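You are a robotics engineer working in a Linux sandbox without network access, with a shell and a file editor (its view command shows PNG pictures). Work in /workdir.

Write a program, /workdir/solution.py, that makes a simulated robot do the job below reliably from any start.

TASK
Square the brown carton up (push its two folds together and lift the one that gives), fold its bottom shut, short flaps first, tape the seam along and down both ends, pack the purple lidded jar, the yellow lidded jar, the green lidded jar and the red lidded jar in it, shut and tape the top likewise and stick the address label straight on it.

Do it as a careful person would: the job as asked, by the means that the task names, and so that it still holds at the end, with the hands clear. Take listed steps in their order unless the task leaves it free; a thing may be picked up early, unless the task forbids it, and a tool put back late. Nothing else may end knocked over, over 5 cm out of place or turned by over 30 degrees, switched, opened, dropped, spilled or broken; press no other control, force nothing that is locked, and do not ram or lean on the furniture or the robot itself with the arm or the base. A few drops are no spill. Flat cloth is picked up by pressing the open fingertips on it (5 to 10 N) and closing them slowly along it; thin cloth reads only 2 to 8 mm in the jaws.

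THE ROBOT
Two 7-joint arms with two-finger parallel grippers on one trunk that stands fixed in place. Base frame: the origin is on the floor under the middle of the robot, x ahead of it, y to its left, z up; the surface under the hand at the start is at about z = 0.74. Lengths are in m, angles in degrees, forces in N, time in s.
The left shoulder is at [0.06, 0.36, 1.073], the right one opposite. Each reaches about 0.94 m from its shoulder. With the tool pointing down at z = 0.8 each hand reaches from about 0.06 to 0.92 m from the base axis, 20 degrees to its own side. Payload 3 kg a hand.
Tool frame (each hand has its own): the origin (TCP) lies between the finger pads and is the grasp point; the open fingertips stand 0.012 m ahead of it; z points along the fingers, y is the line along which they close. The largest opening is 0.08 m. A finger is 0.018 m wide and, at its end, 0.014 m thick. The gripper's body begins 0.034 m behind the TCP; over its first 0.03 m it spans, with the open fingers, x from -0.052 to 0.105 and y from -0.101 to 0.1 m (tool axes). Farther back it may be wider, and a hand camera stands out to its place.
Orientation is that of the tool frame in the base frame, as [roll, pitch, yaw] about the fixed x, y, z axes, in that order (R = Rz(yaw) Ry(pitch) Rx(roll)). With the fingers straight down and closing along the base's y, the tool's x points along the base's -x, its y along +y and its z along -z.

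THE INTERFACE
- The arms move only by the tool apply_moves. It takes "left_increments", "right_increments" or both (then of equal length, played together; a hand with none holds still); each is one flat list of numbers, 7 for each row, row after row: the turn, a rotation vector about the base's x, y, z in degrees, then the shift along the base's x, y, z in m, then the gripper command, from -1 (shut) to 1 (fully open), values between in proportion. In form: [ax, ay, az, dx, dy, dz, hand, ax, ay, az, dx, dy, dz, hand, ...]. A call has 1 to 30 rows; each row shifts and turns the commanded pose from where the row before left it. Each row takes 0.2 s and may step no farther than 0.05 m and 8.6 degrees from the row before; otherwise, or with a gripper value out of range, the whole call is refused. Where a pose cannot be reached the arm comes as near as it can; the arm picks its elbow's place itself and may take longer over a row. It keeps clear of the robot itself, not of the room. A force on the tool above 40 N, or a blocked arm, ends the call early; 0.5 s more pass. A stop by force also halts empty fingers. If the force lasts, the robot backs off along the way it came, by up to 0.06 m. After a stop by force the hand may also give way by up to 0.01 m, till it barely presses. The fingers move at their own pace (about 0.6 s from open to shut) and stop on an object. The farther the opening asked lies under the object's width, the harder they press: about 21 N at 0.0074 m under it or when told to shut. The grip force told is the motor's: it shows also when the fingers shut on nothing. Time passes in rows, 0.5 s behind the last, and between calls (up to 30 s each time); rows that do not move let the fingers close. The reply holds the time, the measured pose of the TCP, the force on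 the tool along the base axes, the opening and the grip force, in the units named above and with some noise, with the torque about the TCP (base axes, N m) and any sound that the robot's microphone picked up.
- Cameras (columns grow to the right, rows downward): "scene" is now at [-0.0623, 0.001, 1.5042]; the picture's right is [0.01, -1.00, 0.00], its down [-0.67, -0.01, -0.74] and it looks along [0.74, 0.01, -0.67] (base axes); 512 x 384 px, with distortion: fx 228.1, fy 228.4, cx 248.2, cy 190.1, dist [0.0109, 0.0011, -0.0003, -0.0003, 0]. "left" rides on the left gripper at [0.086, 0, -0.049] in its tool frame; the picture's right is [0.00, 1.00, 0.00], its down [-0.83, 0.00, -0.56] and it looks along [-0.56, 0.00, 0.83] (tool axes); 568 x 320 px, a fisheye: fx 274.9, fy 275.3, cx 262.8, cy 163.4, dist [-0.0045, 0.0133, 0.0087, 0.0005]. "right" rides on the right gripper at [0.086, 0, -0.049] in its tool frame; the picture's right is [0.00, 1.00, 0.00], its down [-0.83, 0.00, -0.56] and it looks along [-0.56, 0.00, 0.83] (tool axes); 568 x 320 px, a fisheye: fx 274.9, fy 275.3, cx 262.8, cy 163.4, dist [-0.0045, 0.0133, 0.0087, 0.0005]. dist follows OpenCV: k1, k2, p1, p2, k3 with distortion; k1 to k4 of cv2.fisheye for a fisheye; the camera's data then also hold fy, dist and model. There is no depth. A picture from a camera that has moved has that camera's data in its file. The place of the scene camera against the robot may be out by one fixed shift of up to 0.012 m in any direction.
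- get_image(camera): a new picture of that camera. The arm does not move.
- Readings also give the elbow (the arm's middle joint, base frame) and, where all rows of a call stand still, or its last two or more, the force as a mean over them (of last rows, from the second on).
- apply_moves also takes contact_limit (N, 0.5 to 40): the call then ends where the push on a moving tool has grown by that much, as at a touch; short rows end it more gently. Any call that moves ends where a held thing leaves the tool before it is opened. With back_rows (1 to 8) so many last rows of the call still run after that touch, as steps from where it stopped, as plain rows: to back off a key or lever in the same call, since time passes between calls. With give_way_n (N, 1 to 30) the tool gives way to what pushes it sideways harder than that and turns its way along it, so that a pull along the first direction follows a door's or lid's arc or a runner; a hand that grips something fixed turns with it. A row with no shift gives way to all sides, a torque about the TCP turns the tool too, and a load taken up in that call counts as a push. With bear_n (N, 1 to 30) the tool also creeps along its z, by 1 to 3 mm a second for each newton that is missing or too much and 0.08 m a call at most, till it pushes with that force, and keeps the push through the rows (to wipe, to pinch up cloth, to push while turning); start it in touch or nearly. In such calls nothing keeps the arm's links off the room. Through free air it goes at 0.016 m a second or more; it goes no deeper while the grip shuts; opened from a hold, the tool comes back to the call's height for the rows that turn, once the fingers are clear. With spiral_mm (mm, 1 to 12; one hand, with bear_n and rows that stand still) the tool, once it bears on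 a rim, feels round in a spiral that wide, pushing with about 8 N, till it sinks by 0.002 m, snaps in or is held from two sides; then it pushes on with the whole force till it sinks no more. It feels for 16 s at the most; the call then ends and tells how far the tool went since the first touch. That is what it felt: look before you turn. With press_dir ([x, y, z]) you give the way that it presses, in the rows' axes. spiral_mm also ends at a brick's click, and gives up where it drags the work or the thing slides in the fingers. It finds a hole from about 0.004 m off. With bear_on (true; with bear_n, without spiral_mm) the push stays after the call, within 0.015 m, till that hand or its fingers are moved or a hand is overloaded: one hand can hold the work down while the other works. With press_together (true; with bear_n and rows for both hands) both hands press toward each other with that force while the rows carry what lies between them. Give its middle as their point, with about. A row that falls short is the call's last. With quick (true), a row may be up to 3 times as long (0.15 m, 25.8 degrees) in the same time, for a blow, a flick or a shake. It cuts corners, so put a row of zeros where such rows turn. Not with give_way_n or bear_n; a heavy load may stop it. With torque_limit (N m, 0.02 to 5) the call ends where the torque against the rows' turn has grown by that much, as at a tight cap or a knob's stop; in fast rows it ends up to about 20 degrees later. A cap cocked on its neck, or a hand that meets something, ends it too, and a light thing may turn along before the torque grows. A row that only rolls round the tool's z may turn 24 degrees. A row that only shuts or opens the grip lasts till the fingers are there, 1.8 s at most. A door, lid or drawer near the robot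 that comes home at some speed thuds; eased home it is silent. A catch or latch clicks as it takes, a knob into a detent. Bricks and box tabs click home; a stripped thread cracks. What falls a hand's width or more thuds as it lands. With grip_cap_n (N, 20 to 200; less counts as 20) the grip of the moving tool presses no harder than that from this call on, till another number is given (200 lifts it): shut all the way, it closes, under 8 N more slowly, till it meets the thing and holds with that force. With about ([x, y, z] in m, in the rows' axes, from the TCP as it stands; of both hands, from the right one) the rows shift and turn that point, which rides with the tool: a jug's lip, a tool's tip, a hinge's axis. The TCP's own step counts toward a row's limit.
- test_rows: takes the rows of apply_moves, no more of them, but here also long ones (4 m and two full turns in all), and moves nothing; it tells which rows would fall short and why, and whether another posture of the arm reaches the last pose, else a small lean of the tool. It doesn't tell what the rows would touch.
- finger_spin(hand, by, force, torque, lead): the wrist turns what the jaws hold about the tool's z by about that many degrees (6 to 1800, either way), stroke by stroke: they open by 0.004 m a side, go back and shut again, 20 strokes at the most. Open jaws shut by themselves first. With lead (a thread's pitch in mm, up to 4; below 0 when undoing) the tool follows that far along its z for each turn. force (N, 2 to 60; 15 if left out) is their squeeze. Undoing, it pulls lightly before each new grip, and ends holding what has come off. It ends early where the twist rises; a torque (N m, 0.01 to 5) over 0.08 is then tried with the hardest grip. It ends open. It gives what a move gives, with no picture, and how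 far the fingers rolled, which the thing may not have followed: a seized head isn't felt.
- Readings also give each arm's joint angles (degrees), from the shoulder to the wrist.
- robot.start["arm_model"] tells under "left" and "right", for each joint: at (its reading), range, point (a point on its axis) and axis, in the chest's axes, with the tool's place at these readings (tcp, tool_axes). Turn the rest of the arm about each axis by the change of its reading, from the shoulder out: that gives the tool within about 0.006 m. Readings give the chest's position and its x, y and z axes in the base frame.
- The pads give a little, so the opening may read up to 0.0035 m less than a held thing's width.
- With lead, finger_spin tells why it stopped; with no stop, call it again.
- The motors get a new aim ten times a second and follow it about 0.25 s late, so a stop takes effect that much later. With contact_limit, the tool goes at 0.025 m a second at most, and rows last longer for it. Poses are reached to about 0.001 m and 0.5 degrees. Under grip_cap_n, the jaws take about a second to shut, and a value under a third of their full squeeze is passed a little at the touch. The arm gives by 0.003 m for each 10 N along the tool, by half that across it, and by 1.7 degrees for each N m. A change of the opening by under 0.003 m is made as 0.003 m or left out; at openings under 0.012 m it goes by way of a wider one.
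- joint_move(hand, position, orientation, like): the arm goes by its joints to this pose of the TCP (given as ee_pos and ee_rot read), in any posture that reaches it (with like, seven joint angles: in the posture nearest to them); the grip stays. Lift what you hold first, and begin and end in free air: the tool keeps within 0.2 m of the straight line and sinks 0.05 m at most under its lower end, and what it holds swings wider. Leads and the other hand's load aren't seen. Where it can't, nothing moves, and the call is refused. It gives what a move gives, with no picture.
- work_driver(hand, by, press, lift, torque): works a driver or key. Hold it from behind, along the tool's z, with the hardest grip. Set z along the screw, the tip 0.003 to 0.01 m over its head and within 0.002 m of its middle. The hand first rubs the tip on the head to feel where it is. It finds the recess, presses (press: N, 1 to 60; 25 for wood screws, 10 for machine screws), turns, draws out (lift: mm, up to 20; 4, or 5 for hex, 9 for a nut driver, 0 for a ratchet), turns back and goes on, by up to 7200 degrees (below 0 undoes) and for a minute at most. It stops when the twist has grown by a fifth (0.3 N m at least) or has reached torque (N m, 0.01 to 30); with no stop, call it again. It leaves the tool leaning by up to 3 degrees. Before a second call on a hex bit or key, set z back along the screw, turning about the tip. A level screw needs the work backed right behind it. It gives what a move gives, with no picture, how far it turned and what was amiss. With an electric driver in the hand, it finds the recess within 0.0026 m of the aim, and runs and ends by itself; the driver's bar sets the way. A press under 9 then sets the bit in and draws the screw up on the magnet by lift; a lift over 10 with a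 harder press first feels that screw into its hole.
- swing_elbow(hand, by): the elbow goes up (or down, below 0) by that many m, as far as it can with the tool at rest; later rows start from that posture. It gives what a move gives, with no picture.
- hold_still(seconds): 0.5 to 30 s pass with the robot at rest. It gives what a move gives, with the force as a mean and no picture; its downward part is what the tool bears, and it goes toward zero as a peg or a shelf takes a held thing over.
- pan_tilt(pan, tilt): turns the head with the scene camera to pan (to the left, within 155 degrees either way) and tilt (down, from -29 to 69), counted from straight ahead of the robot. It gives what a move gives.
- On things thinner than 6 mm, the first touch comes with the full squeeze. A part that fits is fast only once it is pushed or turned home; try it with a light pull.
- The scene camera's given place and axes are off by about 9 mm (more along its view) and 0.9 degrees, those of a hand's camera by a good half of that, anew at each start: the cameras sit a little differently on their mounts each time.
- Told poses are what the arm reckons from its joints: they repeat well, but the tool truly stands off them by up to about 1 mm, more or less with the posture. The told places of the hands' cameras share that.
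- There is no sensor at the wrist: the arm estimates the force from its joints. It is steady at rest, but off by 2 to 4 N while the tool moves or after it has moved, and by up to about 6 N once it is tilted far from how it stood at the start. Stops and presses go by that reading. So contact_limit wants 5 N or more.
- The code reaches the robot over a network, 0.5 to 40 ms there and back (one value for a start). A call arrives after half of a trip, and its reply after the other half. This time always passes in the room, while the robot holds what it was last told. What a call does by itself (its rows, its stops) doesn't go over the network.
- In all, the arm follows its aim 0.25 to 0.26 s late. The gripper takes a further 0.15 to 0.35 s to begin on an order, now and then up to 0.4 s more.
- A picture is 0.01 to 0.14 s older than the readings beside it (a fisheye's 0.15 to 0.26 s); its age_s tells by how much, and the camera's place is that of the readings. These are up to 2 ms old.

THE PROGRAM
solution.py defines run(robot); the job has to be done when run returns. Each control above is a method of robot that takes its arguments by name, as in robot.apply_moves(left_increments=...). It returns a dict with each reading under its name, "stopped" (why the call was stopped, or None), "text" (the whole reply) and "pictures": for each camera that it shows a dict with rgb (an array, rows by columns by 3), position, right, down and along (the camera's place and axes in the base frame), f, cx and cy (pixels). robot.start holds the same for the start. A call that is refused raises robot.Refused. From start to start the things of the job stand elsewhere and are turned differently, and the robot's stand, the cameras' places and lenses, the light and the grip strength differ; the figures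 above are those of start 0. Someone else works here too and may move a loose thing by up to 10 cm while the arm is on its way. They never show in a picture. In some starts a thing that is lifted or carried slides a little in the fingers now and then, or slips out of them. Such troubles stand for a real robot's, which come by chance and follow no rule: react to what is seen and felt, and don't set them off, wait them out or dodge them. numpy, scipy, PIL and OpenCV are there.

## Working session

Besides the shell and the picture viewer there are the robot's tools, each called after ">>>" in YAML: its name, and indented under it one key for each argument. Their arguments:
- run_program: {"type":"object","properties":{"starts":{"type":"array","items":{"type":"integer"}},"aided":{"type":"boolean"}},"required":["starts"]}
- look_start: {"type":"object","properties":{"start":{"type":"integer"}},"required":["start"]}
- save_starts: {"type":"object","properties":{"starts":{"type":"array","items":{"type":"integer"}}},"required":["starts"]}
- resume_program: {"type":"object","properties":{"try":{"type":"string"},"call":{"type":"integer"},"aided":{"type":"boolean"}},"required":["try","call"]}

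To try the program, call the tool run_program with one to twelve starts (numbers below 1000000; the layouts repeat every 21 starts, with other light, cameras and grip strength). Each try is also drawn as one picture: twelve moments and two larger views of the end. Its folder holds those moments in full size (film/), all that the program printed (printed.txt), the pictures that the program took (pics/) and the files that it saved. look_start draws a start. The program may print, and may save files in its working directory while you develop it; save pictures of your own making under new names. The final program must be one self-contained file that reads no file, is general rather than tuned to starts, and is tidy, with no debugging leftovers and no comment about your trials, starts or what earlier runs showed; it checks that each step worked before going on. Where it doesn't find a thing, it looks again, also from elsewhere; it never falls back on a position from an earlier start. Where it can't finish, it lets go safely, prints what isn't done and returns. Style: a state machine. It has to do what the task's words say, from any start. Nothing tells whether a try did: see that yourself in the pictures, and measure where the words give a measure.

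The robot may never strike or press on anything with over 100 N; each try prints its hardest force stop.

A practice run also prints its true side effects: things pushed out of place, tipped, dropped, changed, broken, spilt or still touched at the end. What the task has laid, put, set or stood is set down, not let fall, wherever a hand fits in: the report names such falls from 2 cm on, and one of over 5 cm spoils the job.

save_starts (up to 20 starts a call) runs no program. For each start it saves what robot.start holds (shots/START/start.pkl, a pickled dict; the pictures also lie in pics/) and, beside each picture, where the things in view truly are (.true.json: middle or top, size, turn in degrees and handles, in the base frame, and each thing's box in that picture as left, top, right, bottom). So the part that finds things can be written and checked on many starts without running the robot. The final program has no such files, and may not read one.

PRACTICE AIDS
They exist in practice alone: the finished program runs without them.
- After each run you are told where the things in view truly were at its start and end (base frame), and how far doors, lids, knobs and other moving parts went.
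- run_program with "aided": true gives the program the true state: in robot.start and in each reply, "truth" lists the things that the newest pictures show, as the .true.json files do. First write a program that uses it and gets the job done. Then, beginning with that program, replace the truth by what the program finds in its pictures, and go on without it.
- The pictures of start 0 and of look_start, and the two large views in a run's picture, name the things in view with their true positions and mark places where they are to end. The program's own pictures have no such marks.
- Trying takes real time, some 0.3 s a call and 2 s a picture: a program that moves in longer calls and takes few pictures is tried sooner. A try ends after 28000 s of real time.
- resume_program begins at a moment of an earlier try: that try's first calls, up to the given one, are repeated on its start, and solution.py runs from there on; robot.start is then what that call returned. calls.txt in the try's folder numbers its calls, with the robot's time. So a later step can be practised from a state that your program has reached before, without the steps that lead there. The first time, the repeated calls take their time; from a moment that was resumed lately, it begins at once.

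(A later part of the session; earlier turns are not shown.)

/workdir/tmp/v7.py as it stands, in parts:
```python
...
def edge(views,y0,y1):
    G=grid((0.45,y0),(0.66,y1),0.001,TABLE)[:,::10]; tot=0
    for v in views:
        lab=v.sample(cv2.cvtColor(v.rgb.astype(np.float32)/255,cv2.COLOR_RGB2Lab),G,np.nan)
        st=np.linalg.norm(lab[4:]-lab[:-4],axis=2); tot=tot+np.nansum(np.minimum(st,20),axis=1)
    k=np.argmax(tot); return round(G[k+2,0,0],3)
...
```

```bash
cd /workdir && cat src/dev.py && cat exp/s1.py && cat tools/build.py && cat tools/sum.sh tools/views.py
```

```text
# ================================================================ DEV HARNESS (never in the final program)
import sys, pickle, base64, builtins, inspect, json, time


def log(*a):
    with open('log.txt', 'a') as f:
        builtins.print(*a, file=f)


def r1(a, n=1):
    return [round(float(x), n) for x in a]


HAND_BOXES = dict(body=((-0.032, -0.1, -0.105), (0.032, 0.1, -0.034)), box=((-0.052, -0.035, -0.10), (-0.03, 0.035, -0.034)),
                  stalk=((0.03, -0.02, -0.075), (0.105, 0.02, -0.034)), wrist=((-0.045, -0.045, -0.27), (0.045, 0.045, -0.10)))


def box_points(lo, hi):
    g = [np.linspace(a, b, max(2, int((b - a) / 0.02) + 1)) for a, b in zip(lo, hi)]
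    return np.array(np.meshgrid(*g)).reshape(3, -1).T


HAND_PTS = {k: box_points(*b) for k, b in HAND_BOXES.items()}


def box_dist(P, lo, hi):
    return np.linalg.norm(np.maximum(0, np.maximum(np.array(lo) - P, P - np.array(hi))), axis=1).min()


def clearances(before, kw, things):
    worst = {}
    poses = {}
    n = 1
    for h in HANDS:
        p, R = vec(*before[h + '_ee_pos']), Rotation.from_euler('xyz', before[h + '_ee_rot'], degrees=True).as_matrix()
        poses[h] = [(p, R)]
        for row in np.reshape(kw.get(h + '_increments', []), (-1, 7)):
            p, R = p + row[3:6], Rotation.from_rotvec(row[:3], degrees=True).as_matrix() @ R
            poses[h].append((p, R))
        n = max(n, len(poses[h]))
    obst = {'table': (vec(0.95, 0, 0.72), np.eye(3), vec(0.4, 0.7, 0.02)), 'leaflet': (vec(1.0, 0, 0.85), np.eye(3), vec(0.04, 0.25, 0.12))}
    for name, t in things.items():
        if 'jar' in name or 'label' in name or 'gun' in name:
            if t['centre'][2] < 0.82 and t.get('size'):
                obst[name.split()[0] if 'jar' in name else name.split()[-1]] = (vec(*t['centre']), rot(Z, t['yaw']), vec(*t['size']) / 2)
    for i in range(n):
        P = {h: poses[h][min(i, len(poses[h]) - 1)] for h in HANDS}
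        for h in HANDS:
            if len(poses[h]) == 1:
                continue
            o = HANDS[1 - HANDS.index(h)]
            for part, pts in HAND_PTS.items():
                W = pts @ P[h][1].T + P[h][0]
                L = (W - P[o][0]) @ P[o][1]
                for other, b in HAND_BOXES.items():
                    k = 'hands'
                    d = box_dist(L, *b)
                    if d < worst.get(k, (9,))[0]:
                        worst[k] = (d, f'{h[0]}.{part}-{other}')
                for k, (c, R, half) in obst.items():
                    d = box_dist((W - c) @ R, -half, half)
                    if d < worst.get(k, (9,))[0]:
                        worst[k] = (d, f'{h[0]}.{part}')
    return ' '.join(f'[{k} {w} {d * 1000:.0f}]' for k, (d, w) in worst.items() if d < (0.02 if k == 'hands' else 0.012) and not (k == 'gun' and w[0] == 'r'))


class Proxy:
    """counts and logs the calls; keeps the truth"""

    def __init__(s, robot, first):
        s.r, s.n, s.start, s.Refused = robot, first, robot.start, robot.Refused
        s.things = {t['name']: t for t in robot.start.get('truth') or []}
        s.fresh = set()
        s.job = None

    def __getattr__(s, name):
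        def f(**kw):
            where = [f'{x.function}:{x.lineno}' for x in inspect.stack(0)[1:8]
                     if x.function not in ('call', 'go', 'move', 'both', 'f', 'run', 'set_grip', 'swing', 'wait', 'shoot', 'work', 'bear_down')][:1]
            s.n += 1
            near = clearances(s.job.arms.reading, kw, s.things) if name == 'apply_moves' else ''
            try:
                r = getattr(s.r, name)(**kw)
            except s.r.Refused as e:
                log(s.n, name, where, 'REFUSED', e)
                raise
            for t in r.get('truth') or []:
                s.things[t['name']] = t
                s.fresh.add(t['name'])
            if name == 'hold_still' and kw['seconds'] < 1:
                return r
            if name == 'get_image':
                p = dict(r['pictures'][kw['camera']])
                rec = dict(n=s.n, cam=kw['camera'], pic=p, truth=r.get('truth'), where=where, state=s.job and s.job.state,
                           reading={k: v for k, v in s.job.arms.reading.items() if k not in ('pictures', 'truth', 'text', 'arm_model')})
                rec['pic']['rgb'] = cv2.imencode('.png', np.ascontiguousarray(p['rgb']))[1].tobytes()
                if KEEP:
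                    pickle.dump(rec, open(f'view_{s.n:04d}.pkl', 'wb'))
                return r
            hs = [h for h in HANDS if h + '_increments' in kw or kw.get('hand') == h] or HANDS
            line = f"{s.n} t{r['time']:.0f} {where[0] if where else name}"
            for h in hs:
                line += (f" |{h[0].upper()} {r1(1000 * vec(*r[h + '_ee_pos']), None)} F{r1(r[h + '_wrist_force'])} g{r[h + '_finger_gap'] * 1000:.1f}")
                q = r[h + '_joint angles']
                m = np.minimum(np.array(q) - [-164, -99, -164, 6, -164, -33, -209], np.array([164, 99, 164, 174, 164, 179, 119]) - q)
                if VERBOSE or m.min() < 12:
                    line += f" q{r1(q, None)}"
                tq = vec(*r[h + '_wrist_torque'])
                if np.abs(tq).max() > 0.5:
                    line += f" T{r1(tq, 2)}"
            line = line.replace(', ', ',')
            for l in r['text'].splitlines():
                if l.startswith('heard') or 'reach' in l:
                    line += ' >> ' + l[:150]
            if r['stopped']:
                line += ' STOP ' + str(r['stopped'])
            log(line + (' NEAR ' + near if near else ''))
            return r
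        return f


def abbreviate(P, names):
    c = P.things.get('brown carton', {})
    s = f"c={c.get('centre')} yaw={c.get('yaw')} tilt={c.get('tilt')} "
    s += ' '.join(''.join(w[0] if w != 'back' else 'k' for w in n.split()[2:]) + '=' + str(round(t['now']))
                  for n, t in sorted(P.things.items()) if 'now' in t and 'carton' in n and n in names)
    return s


def plain(v):
    if isinstance(v, Load):
        return ('__load__', *v)
    if isinstance(v, (Flat, Carton)):
        return ('__obj__', type(v).__name__, dict(v.__dict__))
    return v


NOTES = []


def note(*a):
    NOTES.append(a)


def true_carton(T, guess):
    walls = ['brown carton', 'brown carton back wall', 'brown carton left wall', 'brown carton right wall']
    f, k, l, r = (vec(*T[n]['centre']) for n in walls)
    mid = (f + k + l + r) / 4
    u = unit(level(r - l, 0)); u *= np.sign(u @ guess.u)
    return mid, math.degrees(math.atan2(u[1], u[0]))


class LogEyes(Eyes):
    """logs what is found, and how far from the truth where there is one"""

    def report(s, method, args, out):
        P = s.arms.robot
        scores = [np.round(np.ravel(n[2]), 2).tolist() if n[0] != 'tape' else round(float(np.min(n[2])), 2) for n in NOTES]
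        NOTES.clear()
        T = {k: v for k, v in P.things.items() if k in P.fresh}
        text, err = str(out), ''
        try:
            if out is not None and method == 'flat':
                text = f'{r1(out.middle[:2] * 1000, None)} yaw {out.yaw:.1f} angle {out.angle:.0f}'
                t = T['brown carton']; err = r1([*(out.middle - t['centre'])[:2] * 1000, out.yaw - t['yaw'] - 90])
            if out is not None and method == 'carton':
                text = f'{r1(out.lid[:2] * 1000, None)} yaw {out.yaw:.1f} skew {out.skew:.1f} {r1(out.flaps.values(), None)}'
                mid, yaw = true_carton(T, out); err = r1([*(out.lid - mid)[:2] * 1000, out.yaw - yaw])
            if out is not None and method == 'jar':
                text = f'{args[1]} {r1(out * 1000, None)}'
                err = r1((out - T[args[1] + ' lidded jar']['centre'] - 0.032 * Z) * 1000)
            if out is not None and method in ('gun', 'label'):
                text = f'{r1(out[0][:2] * 1000, None)} yaw {out[1]:.1f}'
                t = T['red tape gun' if method == 'gun' else 'address label']
                err = r1([*(out[0] - t['centre'])[:2] * 1000, (out[1] - t['yaw'] + 45) % 90 - 45])
        except KeyError:
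            pass
        if not (method == 'jar' and len(args) > 4 and out is None):
            log(f'   {method.upper()} {text} score {scores}'.replace(', ', ','), f'ERR {err}'.replace(', ', ',') if err else '')
        if KEEP and method != 'taped':
            pickle.dump(dict(method=method, args=[plain(x) for x in args[1:]], first=P.n - len(s.latest) + 1, last=P.n, out=plain(out),
                             state=P.job.state, things=T, mount=s.mount), open(f'case_{P.n:04d}_{len(T) and method or method}.pkl', 'wb'))
        return out

    def shoot(s, *hands):
        s.arms.robot.fresh = set()
        return Eyes.shoot(s, *hands)

    def calibrate(s, hand, views):
        ok = Eyes.calibrate(s, hand, views)
        log('   MOUNT', hand, r1(s.mount[hand][:3] * 1000), r1(np.degrees(s.mount[hand][3:]), 2), ok)
        return ok


for _m in ('flat', 'carton', 'jar', 'gun', 'label', 'taped'):
    def _f(s, *a, _m=_m):
        f = Eyes.__dict__[_m]
        return s.report(_m, a, f.__func__(*a) if isinstance(f, staticmethod) else f(s, *a))
    setattr(LogEyes, _m, _f)


def snapshot(job):
    A = job.arms
    keep = {k: v for k, v in job.__dict__.items() if k not in ('arms', 'eyes', 'step')}
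    eyes = {k: v for k, v in job.eyes.__dict__.items() if k not in ('arms', 'latest')}
    pickle.dump(dict(n=A.robot.n, job={k: plain(v) for k, v in keep.items()}, eyes={k: plain(v) for k, v in eyes.items()},
                     aim=A.aim, grip=A.grip, things=A.robot.things), open(f'snap_{A.robot.n:04d}_{job.state}.pkl', 'wb'))


def restore(job, S):
    def rich(v):
        if isinstance(v, tuple) and len(v) == 5 and isinstance(v[0], str) and v[0] == '__load__':
            return Load(*v[1:])
        if isinstance(v, tuple) and len(v) == 3 and isinstance(v[0], str) and v[0] == '__obj__':
            o = object.__new__(globals()[v[1]]); o.__dict__.update(v[2]); return o
        return v
    job.__dict__.update({k: rich(v) for k, v in S['job'].items()})
    job.eyes.__dict__.update({k: rich(v) for k, v in S['eyes'].items()})
    job.arms.aim, job.arms.grip = S['aim'], S['grip']
    job.arms.robot.things = {**S['things'], **job.arms.robot.things}


class Halt(BaseException):
    pass


def run(robot):
    S = pickle.loads(base64.b64decode(SNAP)) if SNAP else None
    P = Proxy(robot, S['n'] if S else 0)
    job = Job(P)
    P.job = job
    if EYES:
        job.eyes = globals()[EYES](job.arms)
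    if S:
        restore(job, S)
        if job.carton is not None and not hasattr(job.carton, 'shut'):
            job.carton.shut = False
    if BEGIN:
        job.state = BEGIN
    step = job.step
    def stepped():
        log(f'== {job.state} (after call {P.n})' + (f' jut {job.jut * 1000:.1f} hang {job.hanging:.1f}' if job.state in ('tape_near_end', 'return_gun') else ''))
        snapshot(job)
        if job.state == UNTIL:
            raise Halt
        try:
            return step()
        except Setback as e:
            log('SETBACK', job.state, e)
            P.fresh = set()
            for c in ('left', 'right', 'scene'):
                job.arms.call('get_image', camera=c)
            T = P.things
            log('   TRUTH', ' '.join(f"{k.split()[0 if 'jar' in k else -1]}{r1(1000 * vec(*t['centre']), None)}y{t['yaw']:.0f}t{t['tilt']}".replace(', ', ',')
                                     for k, t in T.items() if k in P.fresh and 'tilt' in t and k.split()[-1] in ('jar', 'gun', 'carton', 'label')))
            if STRICT:
                raise Halt
            raise
    job.step = stepped
    try:
        job.work()
    except Halt:
        pass
    except Exception:
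        import traceback
        log(traceback.format_exc())
_check = Job.check_tape
def check_tape(self):
    out = _check(self)
    self.cycles = getattr(self, 'cycles', 0) + 1
    log('   CYCLE', self.cycles, self.taped)
    self.visits.clear()
    if self.cycles >= 11:
        raise Halt
    if self.taped:
        self.taped = False
        self.hover(*HANDS)
    return 'hold_shut'
Job.check_tape = check_tape

def gun_truth(self):
    P = self.arms.robot
    t = P.things.get('red tape gun')
    log('   GUNTRUTH', 'fresh' if 'red tape gun' in P.fresh else 'stale', {k: v for k, v in t.items() if k not in ('box', 'name')})

def gun_survey(self):
    arms = self.arms
    arms.robot.fresh = set()
    for r, l in (((0.6, -0.42, 1.0, 0), (0.62, 0.15, 1.1, -20)), ((0.66, -0.45, 1.08, 40), (0.72, 0.2, 1.06, -60)),
                 ((0.72, -0.22, 1.1, 0), (0.7, 0.08, 1.1, -10)), ((0.76, -0.28, 1.04, 70), (0.76, 0.14, 1.04, -80))):
        arms.go(**{h: [(level(arms.aim[h][0], 1.1),), (vec(*p[:3]), rot(Z, p[3]) @ DOWN, OPEN)] for h, p in (('right', r), ('left', l))})
        for h in HANDS:
            arms.wait(0.5)
            arms.call('get_image', camera=h)
    gun_truth(self)

_recover = Job.recover
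def recover(self):
    had = self.load
    if had and had.name == 'tape gun' and self.arms.heard('thud') and self.arms.holds('right', HANDLE):
        log('   CAUGHT')
        self.arms.robot.fresh = set()
        for c in ('right', 'left'):
            self.arms.call('get_image', camera=c)
        gun_truth(self)
        raise Halt
    out = _recover(self)
    if had and had.name == 'tape gun' and self.load is None:
        gun_survey(self)
        try:
            self.find_gun()
        except Setback:
            raise Halt
    return out
Job.recover = recover

_roll = Job.roll
def roll(self, *a, **k):
    n = len(self.arms.sounds)
    _roll(self, *a, **k)
    if any('thud' in s for s in self.arms.sounds[n:]):
        raise Setback('thud')
Job.roll = roll
_far = Job.tape_far_end
def tape_far_end(self):
    self.arms.call('get_image', camera='right')
    out = _far(self)
    self.arms.call('get_image', camera='right')
    return out
Job.tape_far_end = tape_far_end
#!/usr/bin/env python3
"""build.py [final] [from=RUN:STATE[:k]] [until=STATE] [begin=STATE] [eyes=TruthEyes] [v=1] [strict=0] [keep=0] [x=extra.py]"""
import sys,glob,base64,os
os.chdir('/workdir')
o=dict(a.split('=',1) if '=' in a else (a,'1') for a in sys.argv[1:])
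src=''.join(open(f).read() for f in sorted(glob.glob('src/[a-z]_*.py')))
if 'final' not in o:
    snap=''
    if 'from' in o:
        r,st,*k=o['from'].split(':'); r,_,st_=r.partition('s'); d=glob.glob(f'runs/{int(r):03d}_'+(f'start{st_}' if st_ else '*'))[0]
        fs=sorted(glob.glob(f'{d}/**/snap_*_{st}.pkl',recursive=True)); f=fs[int(k[0]) if k else 0]
        snap=base64.b64encode(open(f,'rb').read()).decode(); print('resume',os.path.basename(d),'call',int(os.path.basename(f).split('_')[1]))
    src+=open('src/dev.py').read()
    for x in o.get('x','').split(','):
        if x: src+='\n'+open(x).read()
    src+=f"\nSNAP={snap!r}\nUNTIL={o.get('until')!r}\nBEGIN={o.get('begin')!r}\nEYES={o.get('eyes','LogEyes')!r}\nVERBOSE={int(o.get('v',0))}\nSTRICT={int(o.get('strict',1))}\nKEEP={int(o.get('keep',1))}\n"
open('solution.py','w').write(src)
compile(src,'solution.py','exec')
#!/bin/bash
# summary of the last N runs
for R in $(ls -d /workdir/runs/* | tail -${1:-1}); do echo "## $R  last: $(grep '^==' $R/log.txt | tail -1)"; grep -B${2:-1} "SETBACK\|STOP\|Error\|REFUSED" $R/log.txt | cut -c1-${3:-230}; done
#!/usr/bin/env python3
"""views.py run cols scale n1 n2 ... : montage of kept views (call numbers), hand views turned so that up is up"""
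import sys,glob,pickle,cv2,numpy as np
r_,_,st_=sys.argv[1].partition('s'); d=glob.glob(f'/workdir/runs/{int(r_):03d}_'+(f'start{st_}' if st_ else '*'))[0]; cols=int(sys.argv[2]); sc=float(sys.argv[3]); ims=[]
for n in sys.argv[4:]:
    n,*crop=n.split(':')
    r=pickle.load(open(f'{d}/view_{int(n):04d}.pkl','rb')); im=cv2.imdecode(np.frombuffer(r['pic']['rgb'],np.uint8),1)[...,::-1].copy()
    if r['pic']['down'][2]>0: im=im[::-1,::-1].copy()
    if crop:
        x,y,w,h=map(int,crop[0].split(',')); im=im[y:y+h,x:x+w]
    im=cv2.resize(im,None,fx=sc,fy=sc,interpolation=cv2.INTER_CUBIC if sc>1 else cv2.INTER_AREA)
    cv2.putText(im,f"{n} {r['cam']}",(3,12),0,0.45,(0,255,255),1); ims.append(im)
H=max(i.shape[0] for i in ims);W=max(i.shape[1] for i in ims)
ims=[cv2.copyMakeBorder(i,0,H-i.shape[0],0,W-i.shape[1],0) for i in ims]
while len(ims)%cols: ims.append(ims[0]*0)
cv2.imwrite('/workdir/tmp/a.png',np.vstack([np.hstack(ims[i:i+cols]) for i in range(0,len(ims),cols)]))
```

```bash
cd /workdir && for s in 1 14 8 9 11 15 3 16 17 18; do echo "=== $s"; grep -E "CAUGHT|GUNTRUTH" runs/067_start$s/log.txt | cut -c1-330 | head -8; grep -c CYCLE runs/067_start$s/log.txt; done
```

```text
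=== 1
   GUNTRUTH fresh {'centre': [0.732, -0.39, 0.798], 'size': [0.307, 0.125, 0.058], 'yaw': -150.0, 'tilt': 156, 'foot_top_z': [0.708, 0.888], 'handles': [[0.816, -0.361, 0.832]]}
6
=== 14
   GUNTRUTH fresh {'centre': [0.734, -0.46, 0.769], 'size': [0.307, 0.125, 0.058], 'yaw': -8.0, 'tilt': 0, 'foot_top_z': [0.74, 0.798], 'handles': [[0.639, -0.465, 0.769]]}
   GUNTRUTH fresh {'centre': [0.746, -0.514, 0.786], 'size': [0.307, 0.125, 0.058], 'yaw': -4.0, 'tilt': 90, 'foot_top_z': [0.706, 0.865], 'handles': [[0.655, -0.507, 0.758]]}
8
=== 8
11
=== 9
   GUNTRUTH fresh {'centre': [0.714, -0.473, 0.769], 'size': [0.307, 0.125, 0.058], 'yaw': 13.0, 'tilt': 0, 'foot_top_z': [0.74, 0.798], 'handles': [[0.627, -0.512, 0.769]]}
11
=== 11
   GUNTRUTH fresh {'centre': [0.89, 0.038, 0.769], 'size': [0.307, 0.125, 0.058], 'yaw': -107.0, 'tilt': 0, 'foot_top_z': [0.74, 0.798], 'handles': [[0.902, 0.132, 0.769]]}
0
=== 15
   GUNTRUTH fresh {'centre': [0.933, 0.029, 0.769], 'size': [0.307, 0.125, 0.058], 'yaw': -117.0, 'tilt': 0, 'foot_top_z': [0.74, 0.798], 'handles': [[0.96, 0.12, 0.769]]}
2
=== 3
11
=== 16
11
=== 17
6
=== 18
   GUNTRUTH fresh {'centre': [0.861, -0.163, 0.769], 'size': [0.307, 0.125, 0.058], 'yaw': 149.0, 'tilt': 179, 'foot_top_z': [0.737, 0.8], 'handles': [[0.932, -0.226, 0.767]]}
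10
```

```bash
cd /workdir && for s in 1 14 9 11 15 17 18; do echo "=== $s"; grep -n -B7 -A2 "SETBACK" runs/067_start$s/log.txt | grep -v "fell short" | grep -B7 -A2 -E "STOP" | cut -c1-260 | tail -34; done 2>&1 | head -150
```

```text
=== 1
529-540 t987 take_gun:1186 |R [729,-457,814] F[2.4,2.0,-1.6] g50.0
530-541 t990 take_gun:1187 |R [729,-457,764] F[-0.8,-0.3,-0.3] g50.0
531-542 t992 grasp:850 |R [730,-457,765] F[1.8,0.3,1.6] g22.0
532-543 t994 grasp:854 |R [730,-458,794] F[-0.3,0.0,-6.1] g22.0
533-544 t996 take_gun:1193 |R [730,-457,1014] F[0.5,-0.7,-7.3] g22.0
534-== tape_far_end (after call 544)
535-546 t1001 tape_far_end:1219 |R [663,-331,1110] F[1.8,1.0,-4.8] g0.0 T[0.53,0.27,-0.04] >> heard: thud STOP stopped in row 19 (right hand): the held thing left the tool; the commanded pose is now the measured one
536:SETBACK tape_far_end stopped in row 19 (right hand): the held thing left the tool; the commanded pose is now the measured one
537-   TRUTH carton[664,-156,861]y2t90 purple[762,290,782]y-98t0 yellow[762,200,782]y-80t0 green[848,290,782]y-85t0 red[848,200,782]y-102t0 label[849,-300,815]y-83t0
=== 14
402-412 t740 take_gun:1181 |R [695,-461,862] F[0.6,0.4,0.8] g50.0
403-   GUN [749,-450] yaw -7.5 score [[0.74]] ERR [1.7,-0.8,-0.5]
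404-415 t742 take_gun:1186 |R [695,-462,812] F[0.2,-0.7,1.0] g50.0
405-416 t745 take_gun:1187 |R [695,-461,762] F[1.2,-0.5,1.2] g50.0
406-417 t746 grasp:850 |R [694,-461,762] F[0.8,-0.4,0.5] g22.0
407-418 t748 grasp:854 |R [695,-461,791] F[0.6,-0.1,-3.6] g22.0
408-419 t749 take_gun:1193 |R [695,-461,867] F[1.0,-0.2,0.8] g0.0 STOP stopped in row 4 (right hand): the held thing left the tool; the commanded pose is now the measured one
409:SETBACK take_gun stopped in row 4 (right hand): the held thing left the tool; the commanded pose is now the measured one
410-   TRUTH carton[655,-154,861]y-2t90 purple[762,290,782]y-98t0 yellow[762,200,782]y-80t0 green[848,290,782]y-85t0 red[848,200,782]y-102t0 label[850,-278,815]y-96t0 gun[734,-460,769]y-8t0
--
--
702-731 t1278 roll:1204 |R [376,-82,912] F[-8.0,2.1,-1.4] g22.0 q[0,9,18,163,122,81,-78] T[-0.52,0.62,-0.22]
703-732 t1284 roll:1204 |R [466,-82,1166] F[-1.5,0.8,-4.3] g22.0 >> heard: snap
704-733 t1284 tape_near_end:1269 |L [685,-26,937] F[2.9,-0.9,-2.0] g50.0
705-734 t1286 tape_near_end:1270 |L [665,78,1050] F[0.8,-1.4,0.4] g50.0
706-== return_gun (after call 734) jut -0.7 hang -2.6
707-735 t1288 return_gun:1277 |R [603,-321,1118] F[-0.5,0.2,-3.3] g22.0
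708-736 t1294 return_gun:1278 |R [709,-464,824] F[0.7,-1.2,0.6] g0.0 STOP stopped in row 23 (right hand): the held thing left the tool; the commanded pose is now the measured one
709:SETBACK return_gun stopped in row 23 (right hand): the held thing left the tool; the commanded pose is now the measured one
710-   TRUTH purple[762,290,782]y-98t0 yellow[762,200,782]y-80t0 green[848,290,782]y-85t0 red[848,200,782]y-102t0 label[850,-278,815]y-96t0 gun[746,-514,786]y-4t90
=== 9
471-481 t866 take_gun:1181 |R [700,-450,865] F[0.1,0.3,-0.1] g50.2
472-   GUN [749,-427] yaw 6.8 score [[0.73]] ERR [0.3,-1.6,-0.2]
473-484 t868 take_gun:1186 |R [701,-450,815] F[0.9,-0.6,0.0] g50.2
474-485 t871 take_gun:1187 |R [700,-449,764] F[0.1,-0.3,0.1] g50.2
475-486 t872 grasp:850 |R [700,-449,765] F[-0.8,-0.2,-0.1] g22.1
476-487 t874 grasp:854 |R [701,-450,796] F[1.1,-1.1,-0.5] g26.4
477-488 t875 take_gun:1193 |R [700,-450,911] F[-0.5,0.1,0.3] g0.0 STOP stopped in row 5 (right hand): the held thing left the tool; the commanded pose is now the measured one
478:SETBACK take_gun stopped in row 5 (right hand): the held thing left the tool; the commanded pose is now the measured one
479-   TRUTH carton[656,-147,862]y0t90 purple[760,312,782]y-96t0 yellow[763,222,782]y-78t0 green[846,315,782]y-83t0 red[849,225,782]y-100t0 label[818,-289,815]y-99t0 gun[714,-473,769]y13t0
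=== 11
135-146 t259 take_gun:1187 |R [706,-482,764] F[0.5,-1.9,-0.7] g49.6
136-147 t261 grasp:850 |R [707,-482,764] F[-2.2,-3.6,1.9] g22.1 T[0.6,0.34,0.09]
137-148 t262 grasp:854 |R [707,-482,794] F[-0.4,-1.4,-6.3] g22.1
138-149 t264 take_gun:1193 |R [707,-482,1014] F[0.5,-1.7,-5.0] g22.1
139-== tape_far_end (after call 149)
140-151 t269 tape_far_end:1219 |R [648,-321,1118] F[-1.0,-4.7,-3.5] g22.1
141-152 t273 tape_far_end:1220 |R [820,-90,1048] F[-1.3,-3.1,0.3] g0.0 >> heard: thud STOP stopped in row 14 (right hand): the held thing left the tool; the commanded pose is now the measured one
142:SETBACK tape_far_end stopped in row 14 (right hand): the held thing left the tool; the commanded pose is now the measured one
143-   TRUTH carton[644,-158,861]y-3t90 purple[761,285,782]y-100t0 yellow[757,195,782]y-82t0 green[846,282,782]y-87t0 red[843,192,782]y-104t0 label[822,-276,815]y-92t0
=== 15
264-275 t500 take_gun:1187 |R [712,-456,765] F[-3.6,0.4,0.6] g50.0
265-276 t502 grasp:850 |R [713,-456,765] F[-2.4,0.8,3.1] g22.0
266-277 t504 grasp:854 |R [713,-455,795] F[-2.8,-0.9,-5.9] g22.0
267-278 t506 take_gun:1193 |R [714,-456,1014] F[-2.6,0.3,-5.4] g22.0
268-== tape_far_end (after call 278)
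269-280 t511 tape_far_end:1219 |R [652,-320,1119] F[1.1,-3.0,-1.9] g22.0
270-281 t515 tape_far_end:1220 |R [839,-80,1062] F[0.5,-0.7,0.9] g0.0 >> heard: thud STOP stopped in row 15 (right hand): the held thing left the tool; the commanded pose is now the measured one
271:SETBACK tape_far_end stopped in row 15 (right hand): the held thing left the tool; the commanded pose is now the measured one
272-   TRUTH carton[655,-147,861]y-3t90 purple[756,284,782]y-88t0 yellow[772,195,782]y-70t0 green[840,300,782]y-75t0 red[857,211,782]y-92t0 label[852,-296,815]y-89t0 gun[933,29,769]y-117t0
=== 17
589-598 t1073 set_down:859 |R [709,-407,792] F[-5.3,-0.6,5.4] g22.5 STOP stopped in row 6 (right hand): the force on the tool changed by as much as was asked; the commanded pose now lies on the row's line, as far along as the tool got
590-599 t1075 set_down:861 |R [710,-407,792] F[1.3,3.6,0.4] g48.0
591-600 t1076 return_gun:1281 |R [706,-421,841] F[-0.4,2.8,-0.6] g48.0
=== 18
--
723-737 t1307 grasp:850 |R [729,-459,765] F[1.4,0.0,-1.1] g22.0
724-738 t1308 grasp:854 |R [729,-459,794] F[0.3,-1.1,-5.8] g22.0
725-739 t1311 take_gun:1193 |R [729,-459,1014] F[-0.4,-0.7,-4.2] g22.0
726-== tape_far_end (after call 739)
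727-741 t1316 tape_far_end:1219 |R [650,-316,1119] F[-0.9,2.5,-4.5] g22.0
728-742 t1320 tape_far_end:1220 |R [842,-70,1050] F[1.7,2.9,3.2] g21.9 >> heard: thud
729-743 t1323 roll:1204 |R [829,-71,1055] F[-0.1,1.6,2.2] g0.0 STOP stopped in row 9 (right hand): the held thing left the tool; the commanded pose is now the measured one
730:SETBACK tape_far_end stopped in row 9 (right hand): the held thing left the tool; the commanded pose is now the measured one
731-   TRUTH carton[656,-149,861]y1t90 purple[762,290,782]y-98t0 yellow[762,200,782]y-80t0 green[848,290,782]y-85t0 red[848,200,782]y-102t0 label[841,-300,815]y-84t0 gun[825,-76,889]y180t90
```

```bash
cd /workdir && for s in 1 14 11 15 18 17; do echo $s $(ls runs/067_start$s/view_*.pkl | tail -16 | sed 's/.*view_0*//;s/.pkl//' | tr '\n' ' '); done
```

```text
1 536 539 545 547 548 549 557 559 562 564 567 569 572 574 577 580
14 699 705 711 737 738 739 747 749 752 754 757 759 762 764 767 770
11 141 144 150 153 154 155 163 165 168 170 173 175 178 180 183 186
15 270 273 279 282 283 284 292 294 297 299 302 304 307 309 312 315
18 731 734 740 744 745 746 754 756 759 761 764 766 769 771 774 777
17 667 668 671 674 675 676 677 684 685 688 691 692 693 694 701 702
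```

```bash
cd /workdir && python3 tools/views.py 67s1 3 1 549 557 559 562 567 572 && cp tmp/a.png tmp/b1.png; python3 tools/views.py 67s14 3 1 739 747 752 757 762 764 && cp tmp/a.png tmp/b2.png; python3 tools/views.py 67s11 3 1 155 165 170 173 175 180 && cp tmp/a.png tmp/b3.png;  python3 tools/views.py 67s18 3 1 746 754 764 766 769 771 && cp tmp/a.png tmp/b4.png
```

```text
(no output)
```

View /workdir/tmp/b1.png

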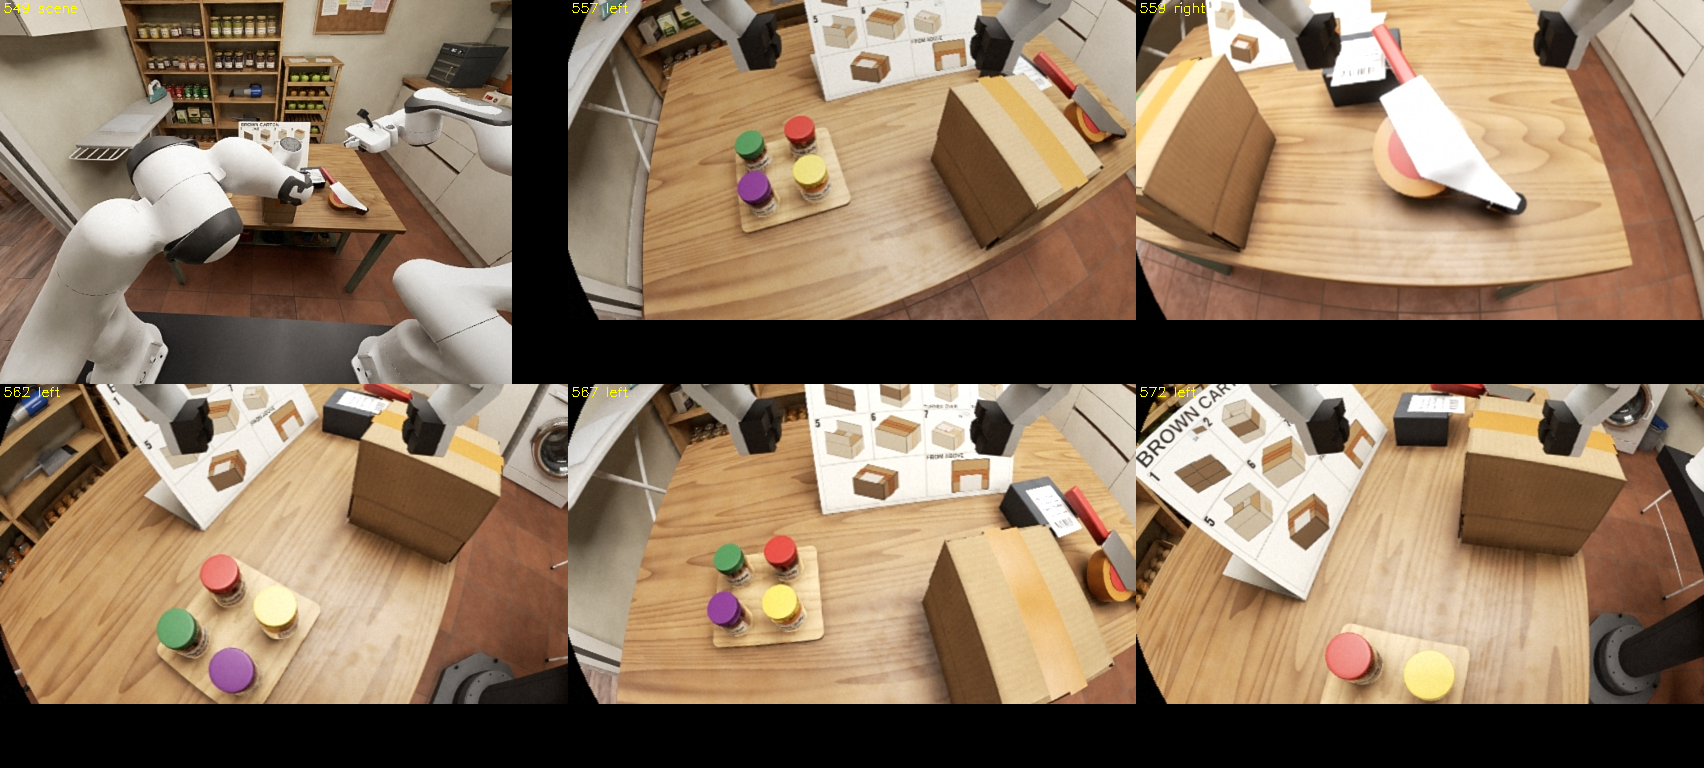

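View /workdir/tmp/b2.png

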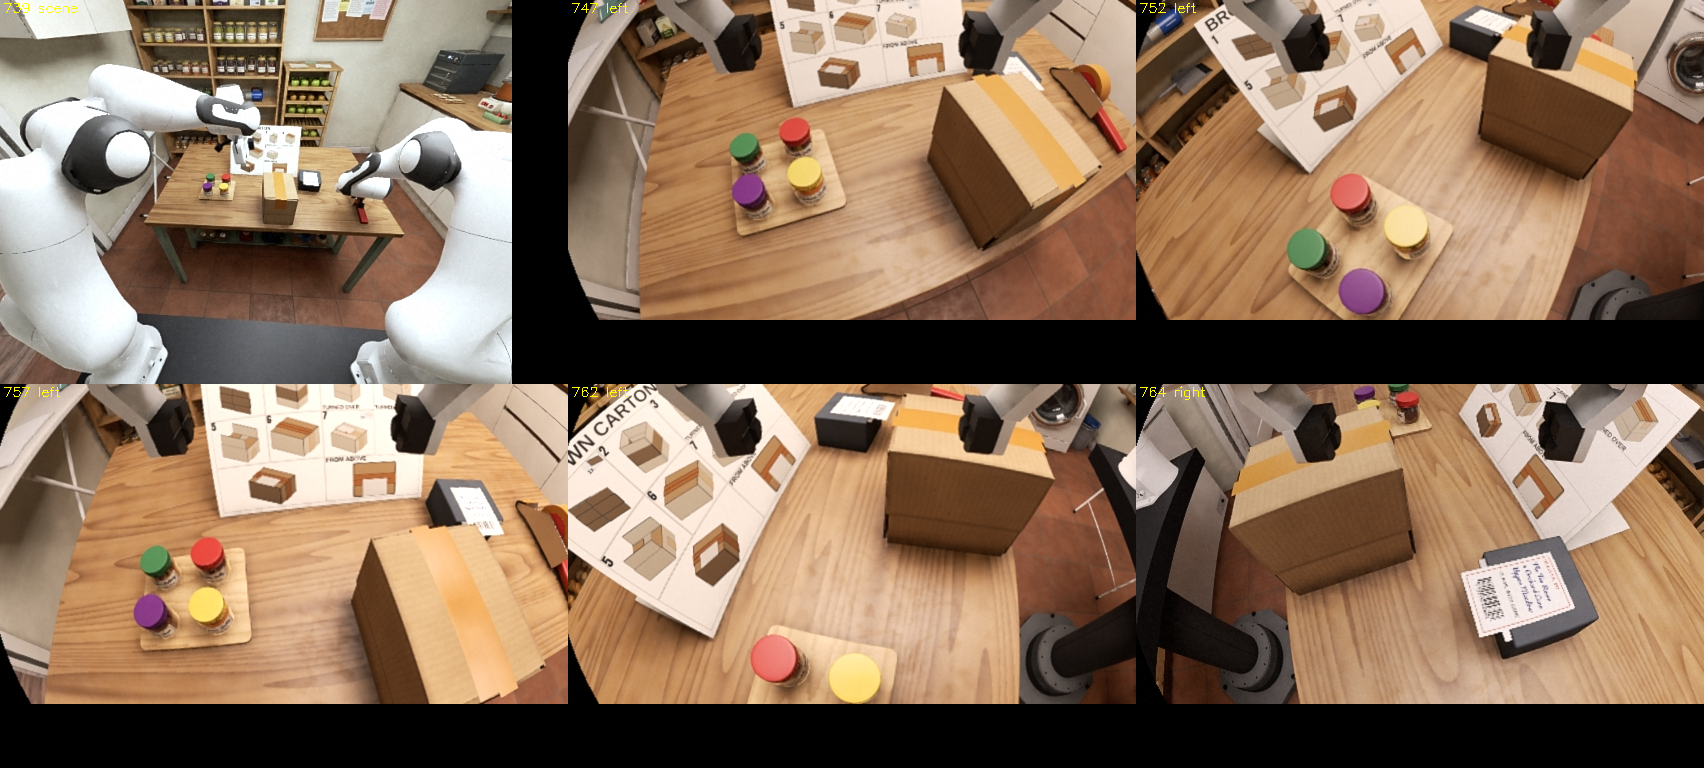

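View /workdir/tmp/b3.png

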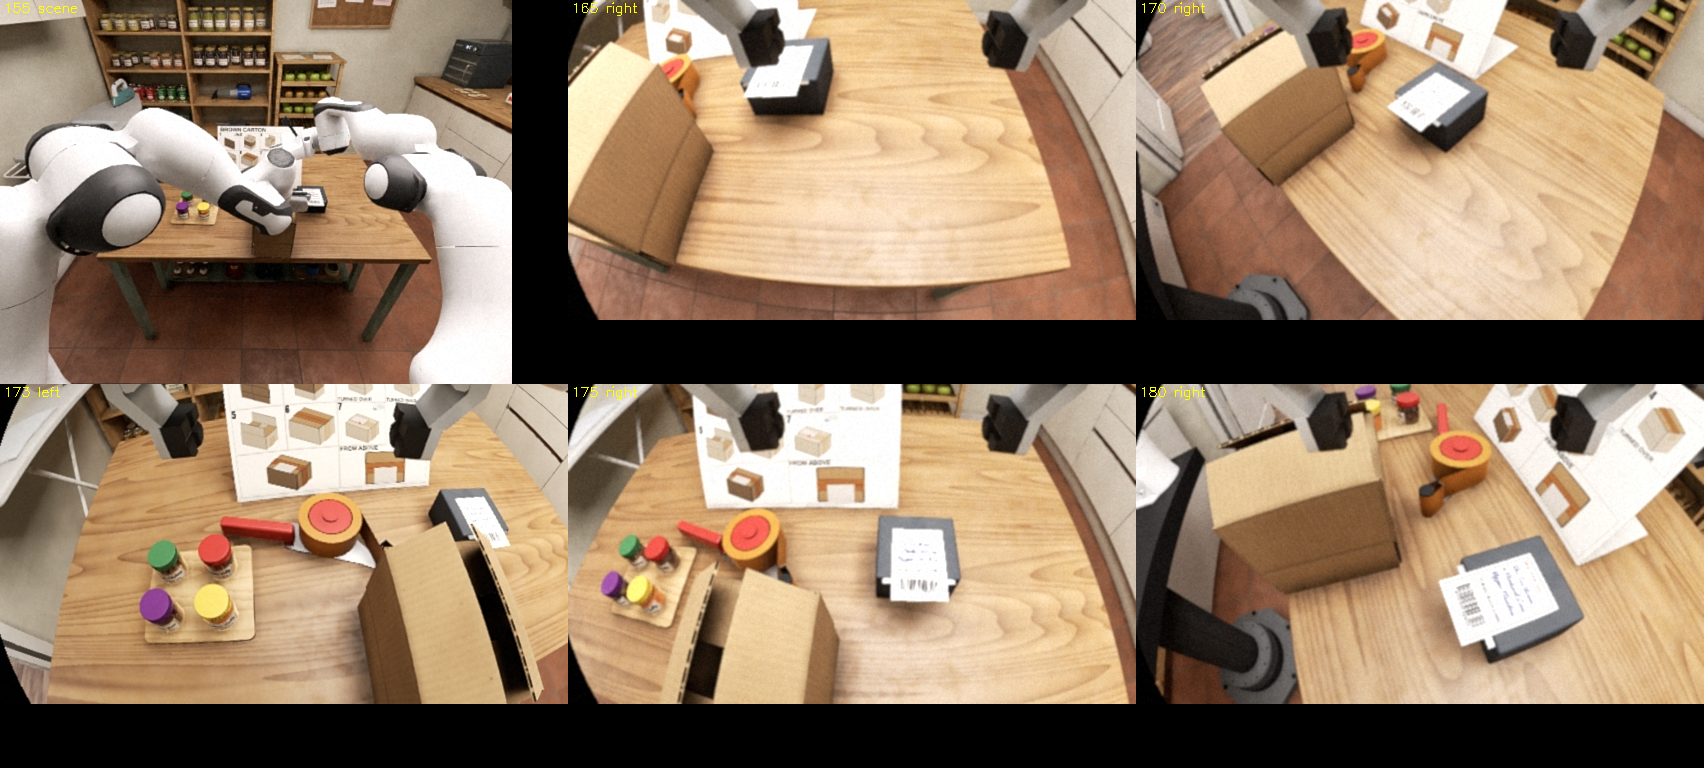

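View /workdir/tmp/b4.png

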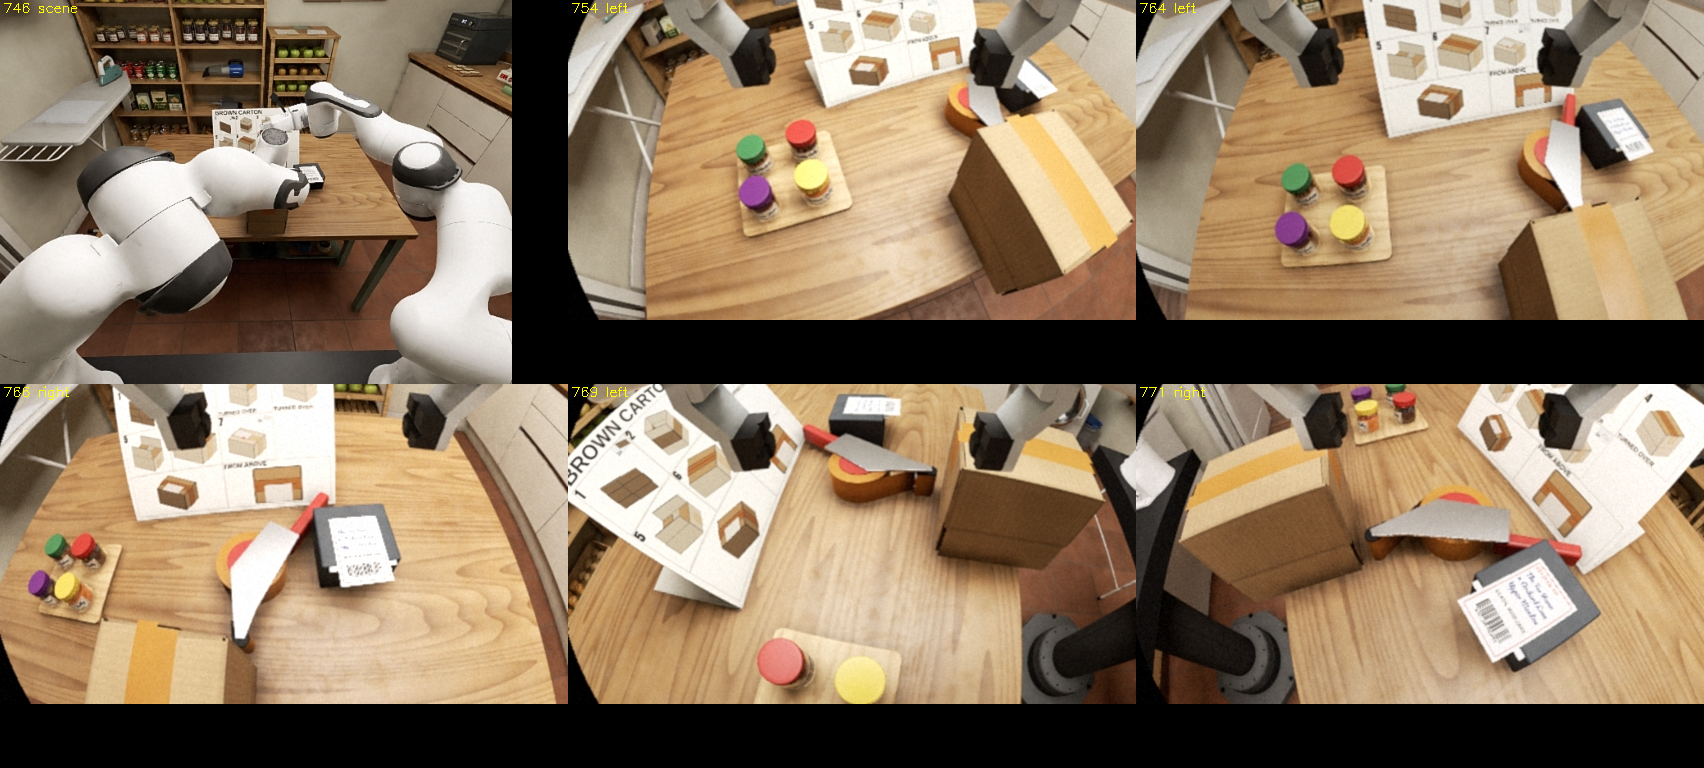

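```bash
cd /workdir
for s in 1 14 8 9 11 15 3 16 17 18; do echo "=== $s"; grep -E "SETBACK" runs/067_start$s/log.txt | cut -c1-70 | sort | uniq -c; grep -E "^   CARTON" runs/067_start$s/log.txt | awk '{print $2,$4}' | uniq | awk 'NR%4==1' | tr '\n' ' '; echo; done; grep -B4 "fell short" runs/067_start3/log.txt | head -12 | cut -c1-330;  grep -B14 "does not stick" runs/067_start8/log.txt | cut -c1-200
```

```text
=== 1
      1 SETBACK tape_far_end stopped in row 19 (right hand): the held thing le
[653,-66] -5.8 [655,-82] -2.2 [659,-82] -0.5 [662,-83] 0.5 
=== 14
      1 SETBACK return_gun stopped in row 23 (right hand): the held thing left
      1 SETBACK take_gun stopped in row 4 (right hand): the held thing left th
[654,-68] -6.5 [656,-80] -4.6 [660,-82] -3.3 [661,-83] -2.2 [664,-84] 0.8 
=== 8
      2 SETBACK tape_far_end the right hand fell short of its aim
      1 SETBACK tape_far_end the tape does not stick
[653,-68] -6.2 [654,-87] -3.4 [657,-89] -2.5 [660,-88] -1.4 [665,-88] -0.0 [669,-88] 1.6 
=== 9
      1 SETBACK take_gun stopped in row 5 (right hand): the held thing left th
      1 SETBACK tape_far_end the right hand fell short of its aim
[653,-65] -5.8 [652,-76] -1.9 [656,-76] -0.6 [659,-75] 0.5 [661,-76] 0.9 [662,-77] 1.4 
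=== 11
      1 SETBACK tape_far_end stopped in row 14 (right hand): the held thing le
[651,-65] -5.4 
=== 15
      1 SETBACK tape_far_end stopped in row 15 (right hand): the held thing le
[652,-65] -5.6 [660,-73] -3.6 
=== 3
      5 SETBACK tape_far_end the right hand fell short of its aim
[653,-66] -5.3 [656,-80] -2.8 [661,-79] 0.4 [665,-79] 1.4 [667,-78] 1.7 [667,-80] 1.6 
=== 16
      4 SETBACK tape_far_end the right hand fell short of its aim
[652,-67] -5.6 [656,-78] -4.0 [660,-78] -2.2 [665,-78] 0.3 [668,-77] 2.8 [668,-79] 2.9 
=== 17
      1 SETBACK return_gun the tape gun is not to be seen
      5 SETBACK take_gun the tape gun is not to be seen
[651,-64] -5.8 [650,-76] -4.6 [654,-76] -3.0 [660,-75] -0.4 [661,-75] 0.3 
=== 18
      1 SETBACK tape_far_end stopped in row 9 (right hand): the held thing lef
      3 SETBACK tape_far_end the right hand fell short of its aim
[654,-65] -5.6 [658,-77] -3.8 [663,-77] -2.5 [668,-76] -0.3 [670,-76] 0.3 [670,-77] 0.1 
543 t978 take_gun:1193 |R [698,-503,1012] F[-1.8,-0.2,-6.7] g22.0
== tape_far_end (after call 543)
545 t982 tape_far_end:1219 |R [649,-321,1117] F[-1.2,1.4,-7.6] g22.0
546 t986 tape_far_end:1220 |R [842,-74,1135] F[-0.8,1.0,-6.2] g22.0 >> right hand out of reach, approached as far as the arm can: row 11 (row 11: the arm is stretched; short by 0.005 m and 0.0 degrees)
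SETBACK tape_far_end the right hand fell short of its aim
--
587 t1046 take_gun:1193 |R [700,-502,1015] F[-1.0,0.2,-5.9] g22.0
== tape_far_end (after call 587)
589 t1050 tape_far_end:1219 |R [649,-320,1118] F[-1.5,0.7,-8.5] g22.0
590 t1054 tape_far_end:1220 |R [840,-75,1136] F[-3.0,1.9,-6.7] g22.0 >> right hand out of reach, approached as far as the arm can: row 11 (row 11: the arm is stretched; short by 0.008 m and 0.0 degrees)
SETBACK tape_far_end the right hand fell short of its aim
--
211 t377 take_gun:1186 |R [716,-483,814] F[-1.9,-0.3,2.0] g50.2
212 t380 take_gun:1187 |R [715,-483,764] F[-3.1,-0.7,1.5] g50.2
213 t381 grasp:850 |R [716,-483,764] F[-4.3,1.0,3.2] g22.0
214 t383 grasp:854 |R [715,-483,794] F[-0.5,-1.7,-1.3] g21.7
215 t385 take_gun:1193 |R [715,-483,1012] F[-1.2,0.2,-3.7] g21.7
== tape_far_end (after call 215)
217 t390 tape_far_end:1219 |R [650,-323,1117] F[-0.8,-3.0,-3.5] g21.7
218 t393 tape_far_end:1220 |R [826,-99,1046] F[-1.8,-1.9,-3.5] g21.7
219 t395 roll:1204 |R [813,-98,1048] F[3.6,-2.8,-2.3] g22.8 T[-0.22,-0.81,-0.21]
220 t397 roll:1204 |R [813,-99,1095] F[3.7,-2.9,-4.9] g25.5 T[-0.02,-0.81,-0.31]
221 t400 roll:1204 |R [817,-98,1052] F[-1.8,-2.2,-4.5] g21.7
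222 t402 roll:1204 |R [813,-99,1047] F[2.7,-3.1,-4.8] g25.1 T[-0.14,-0.99,-0.33]
223 t405 roll:1204 |R [813,-100,1095] F[4.3,-3.0,-5.1] g27.7 T[-0.13,-1.16,-0.36]
224 t409 roll:1204 |R [818,-99,1051] F[-2.0,-3.3,-3.5] g21.7
SETBACK tape_far_end the tape does not stick
```

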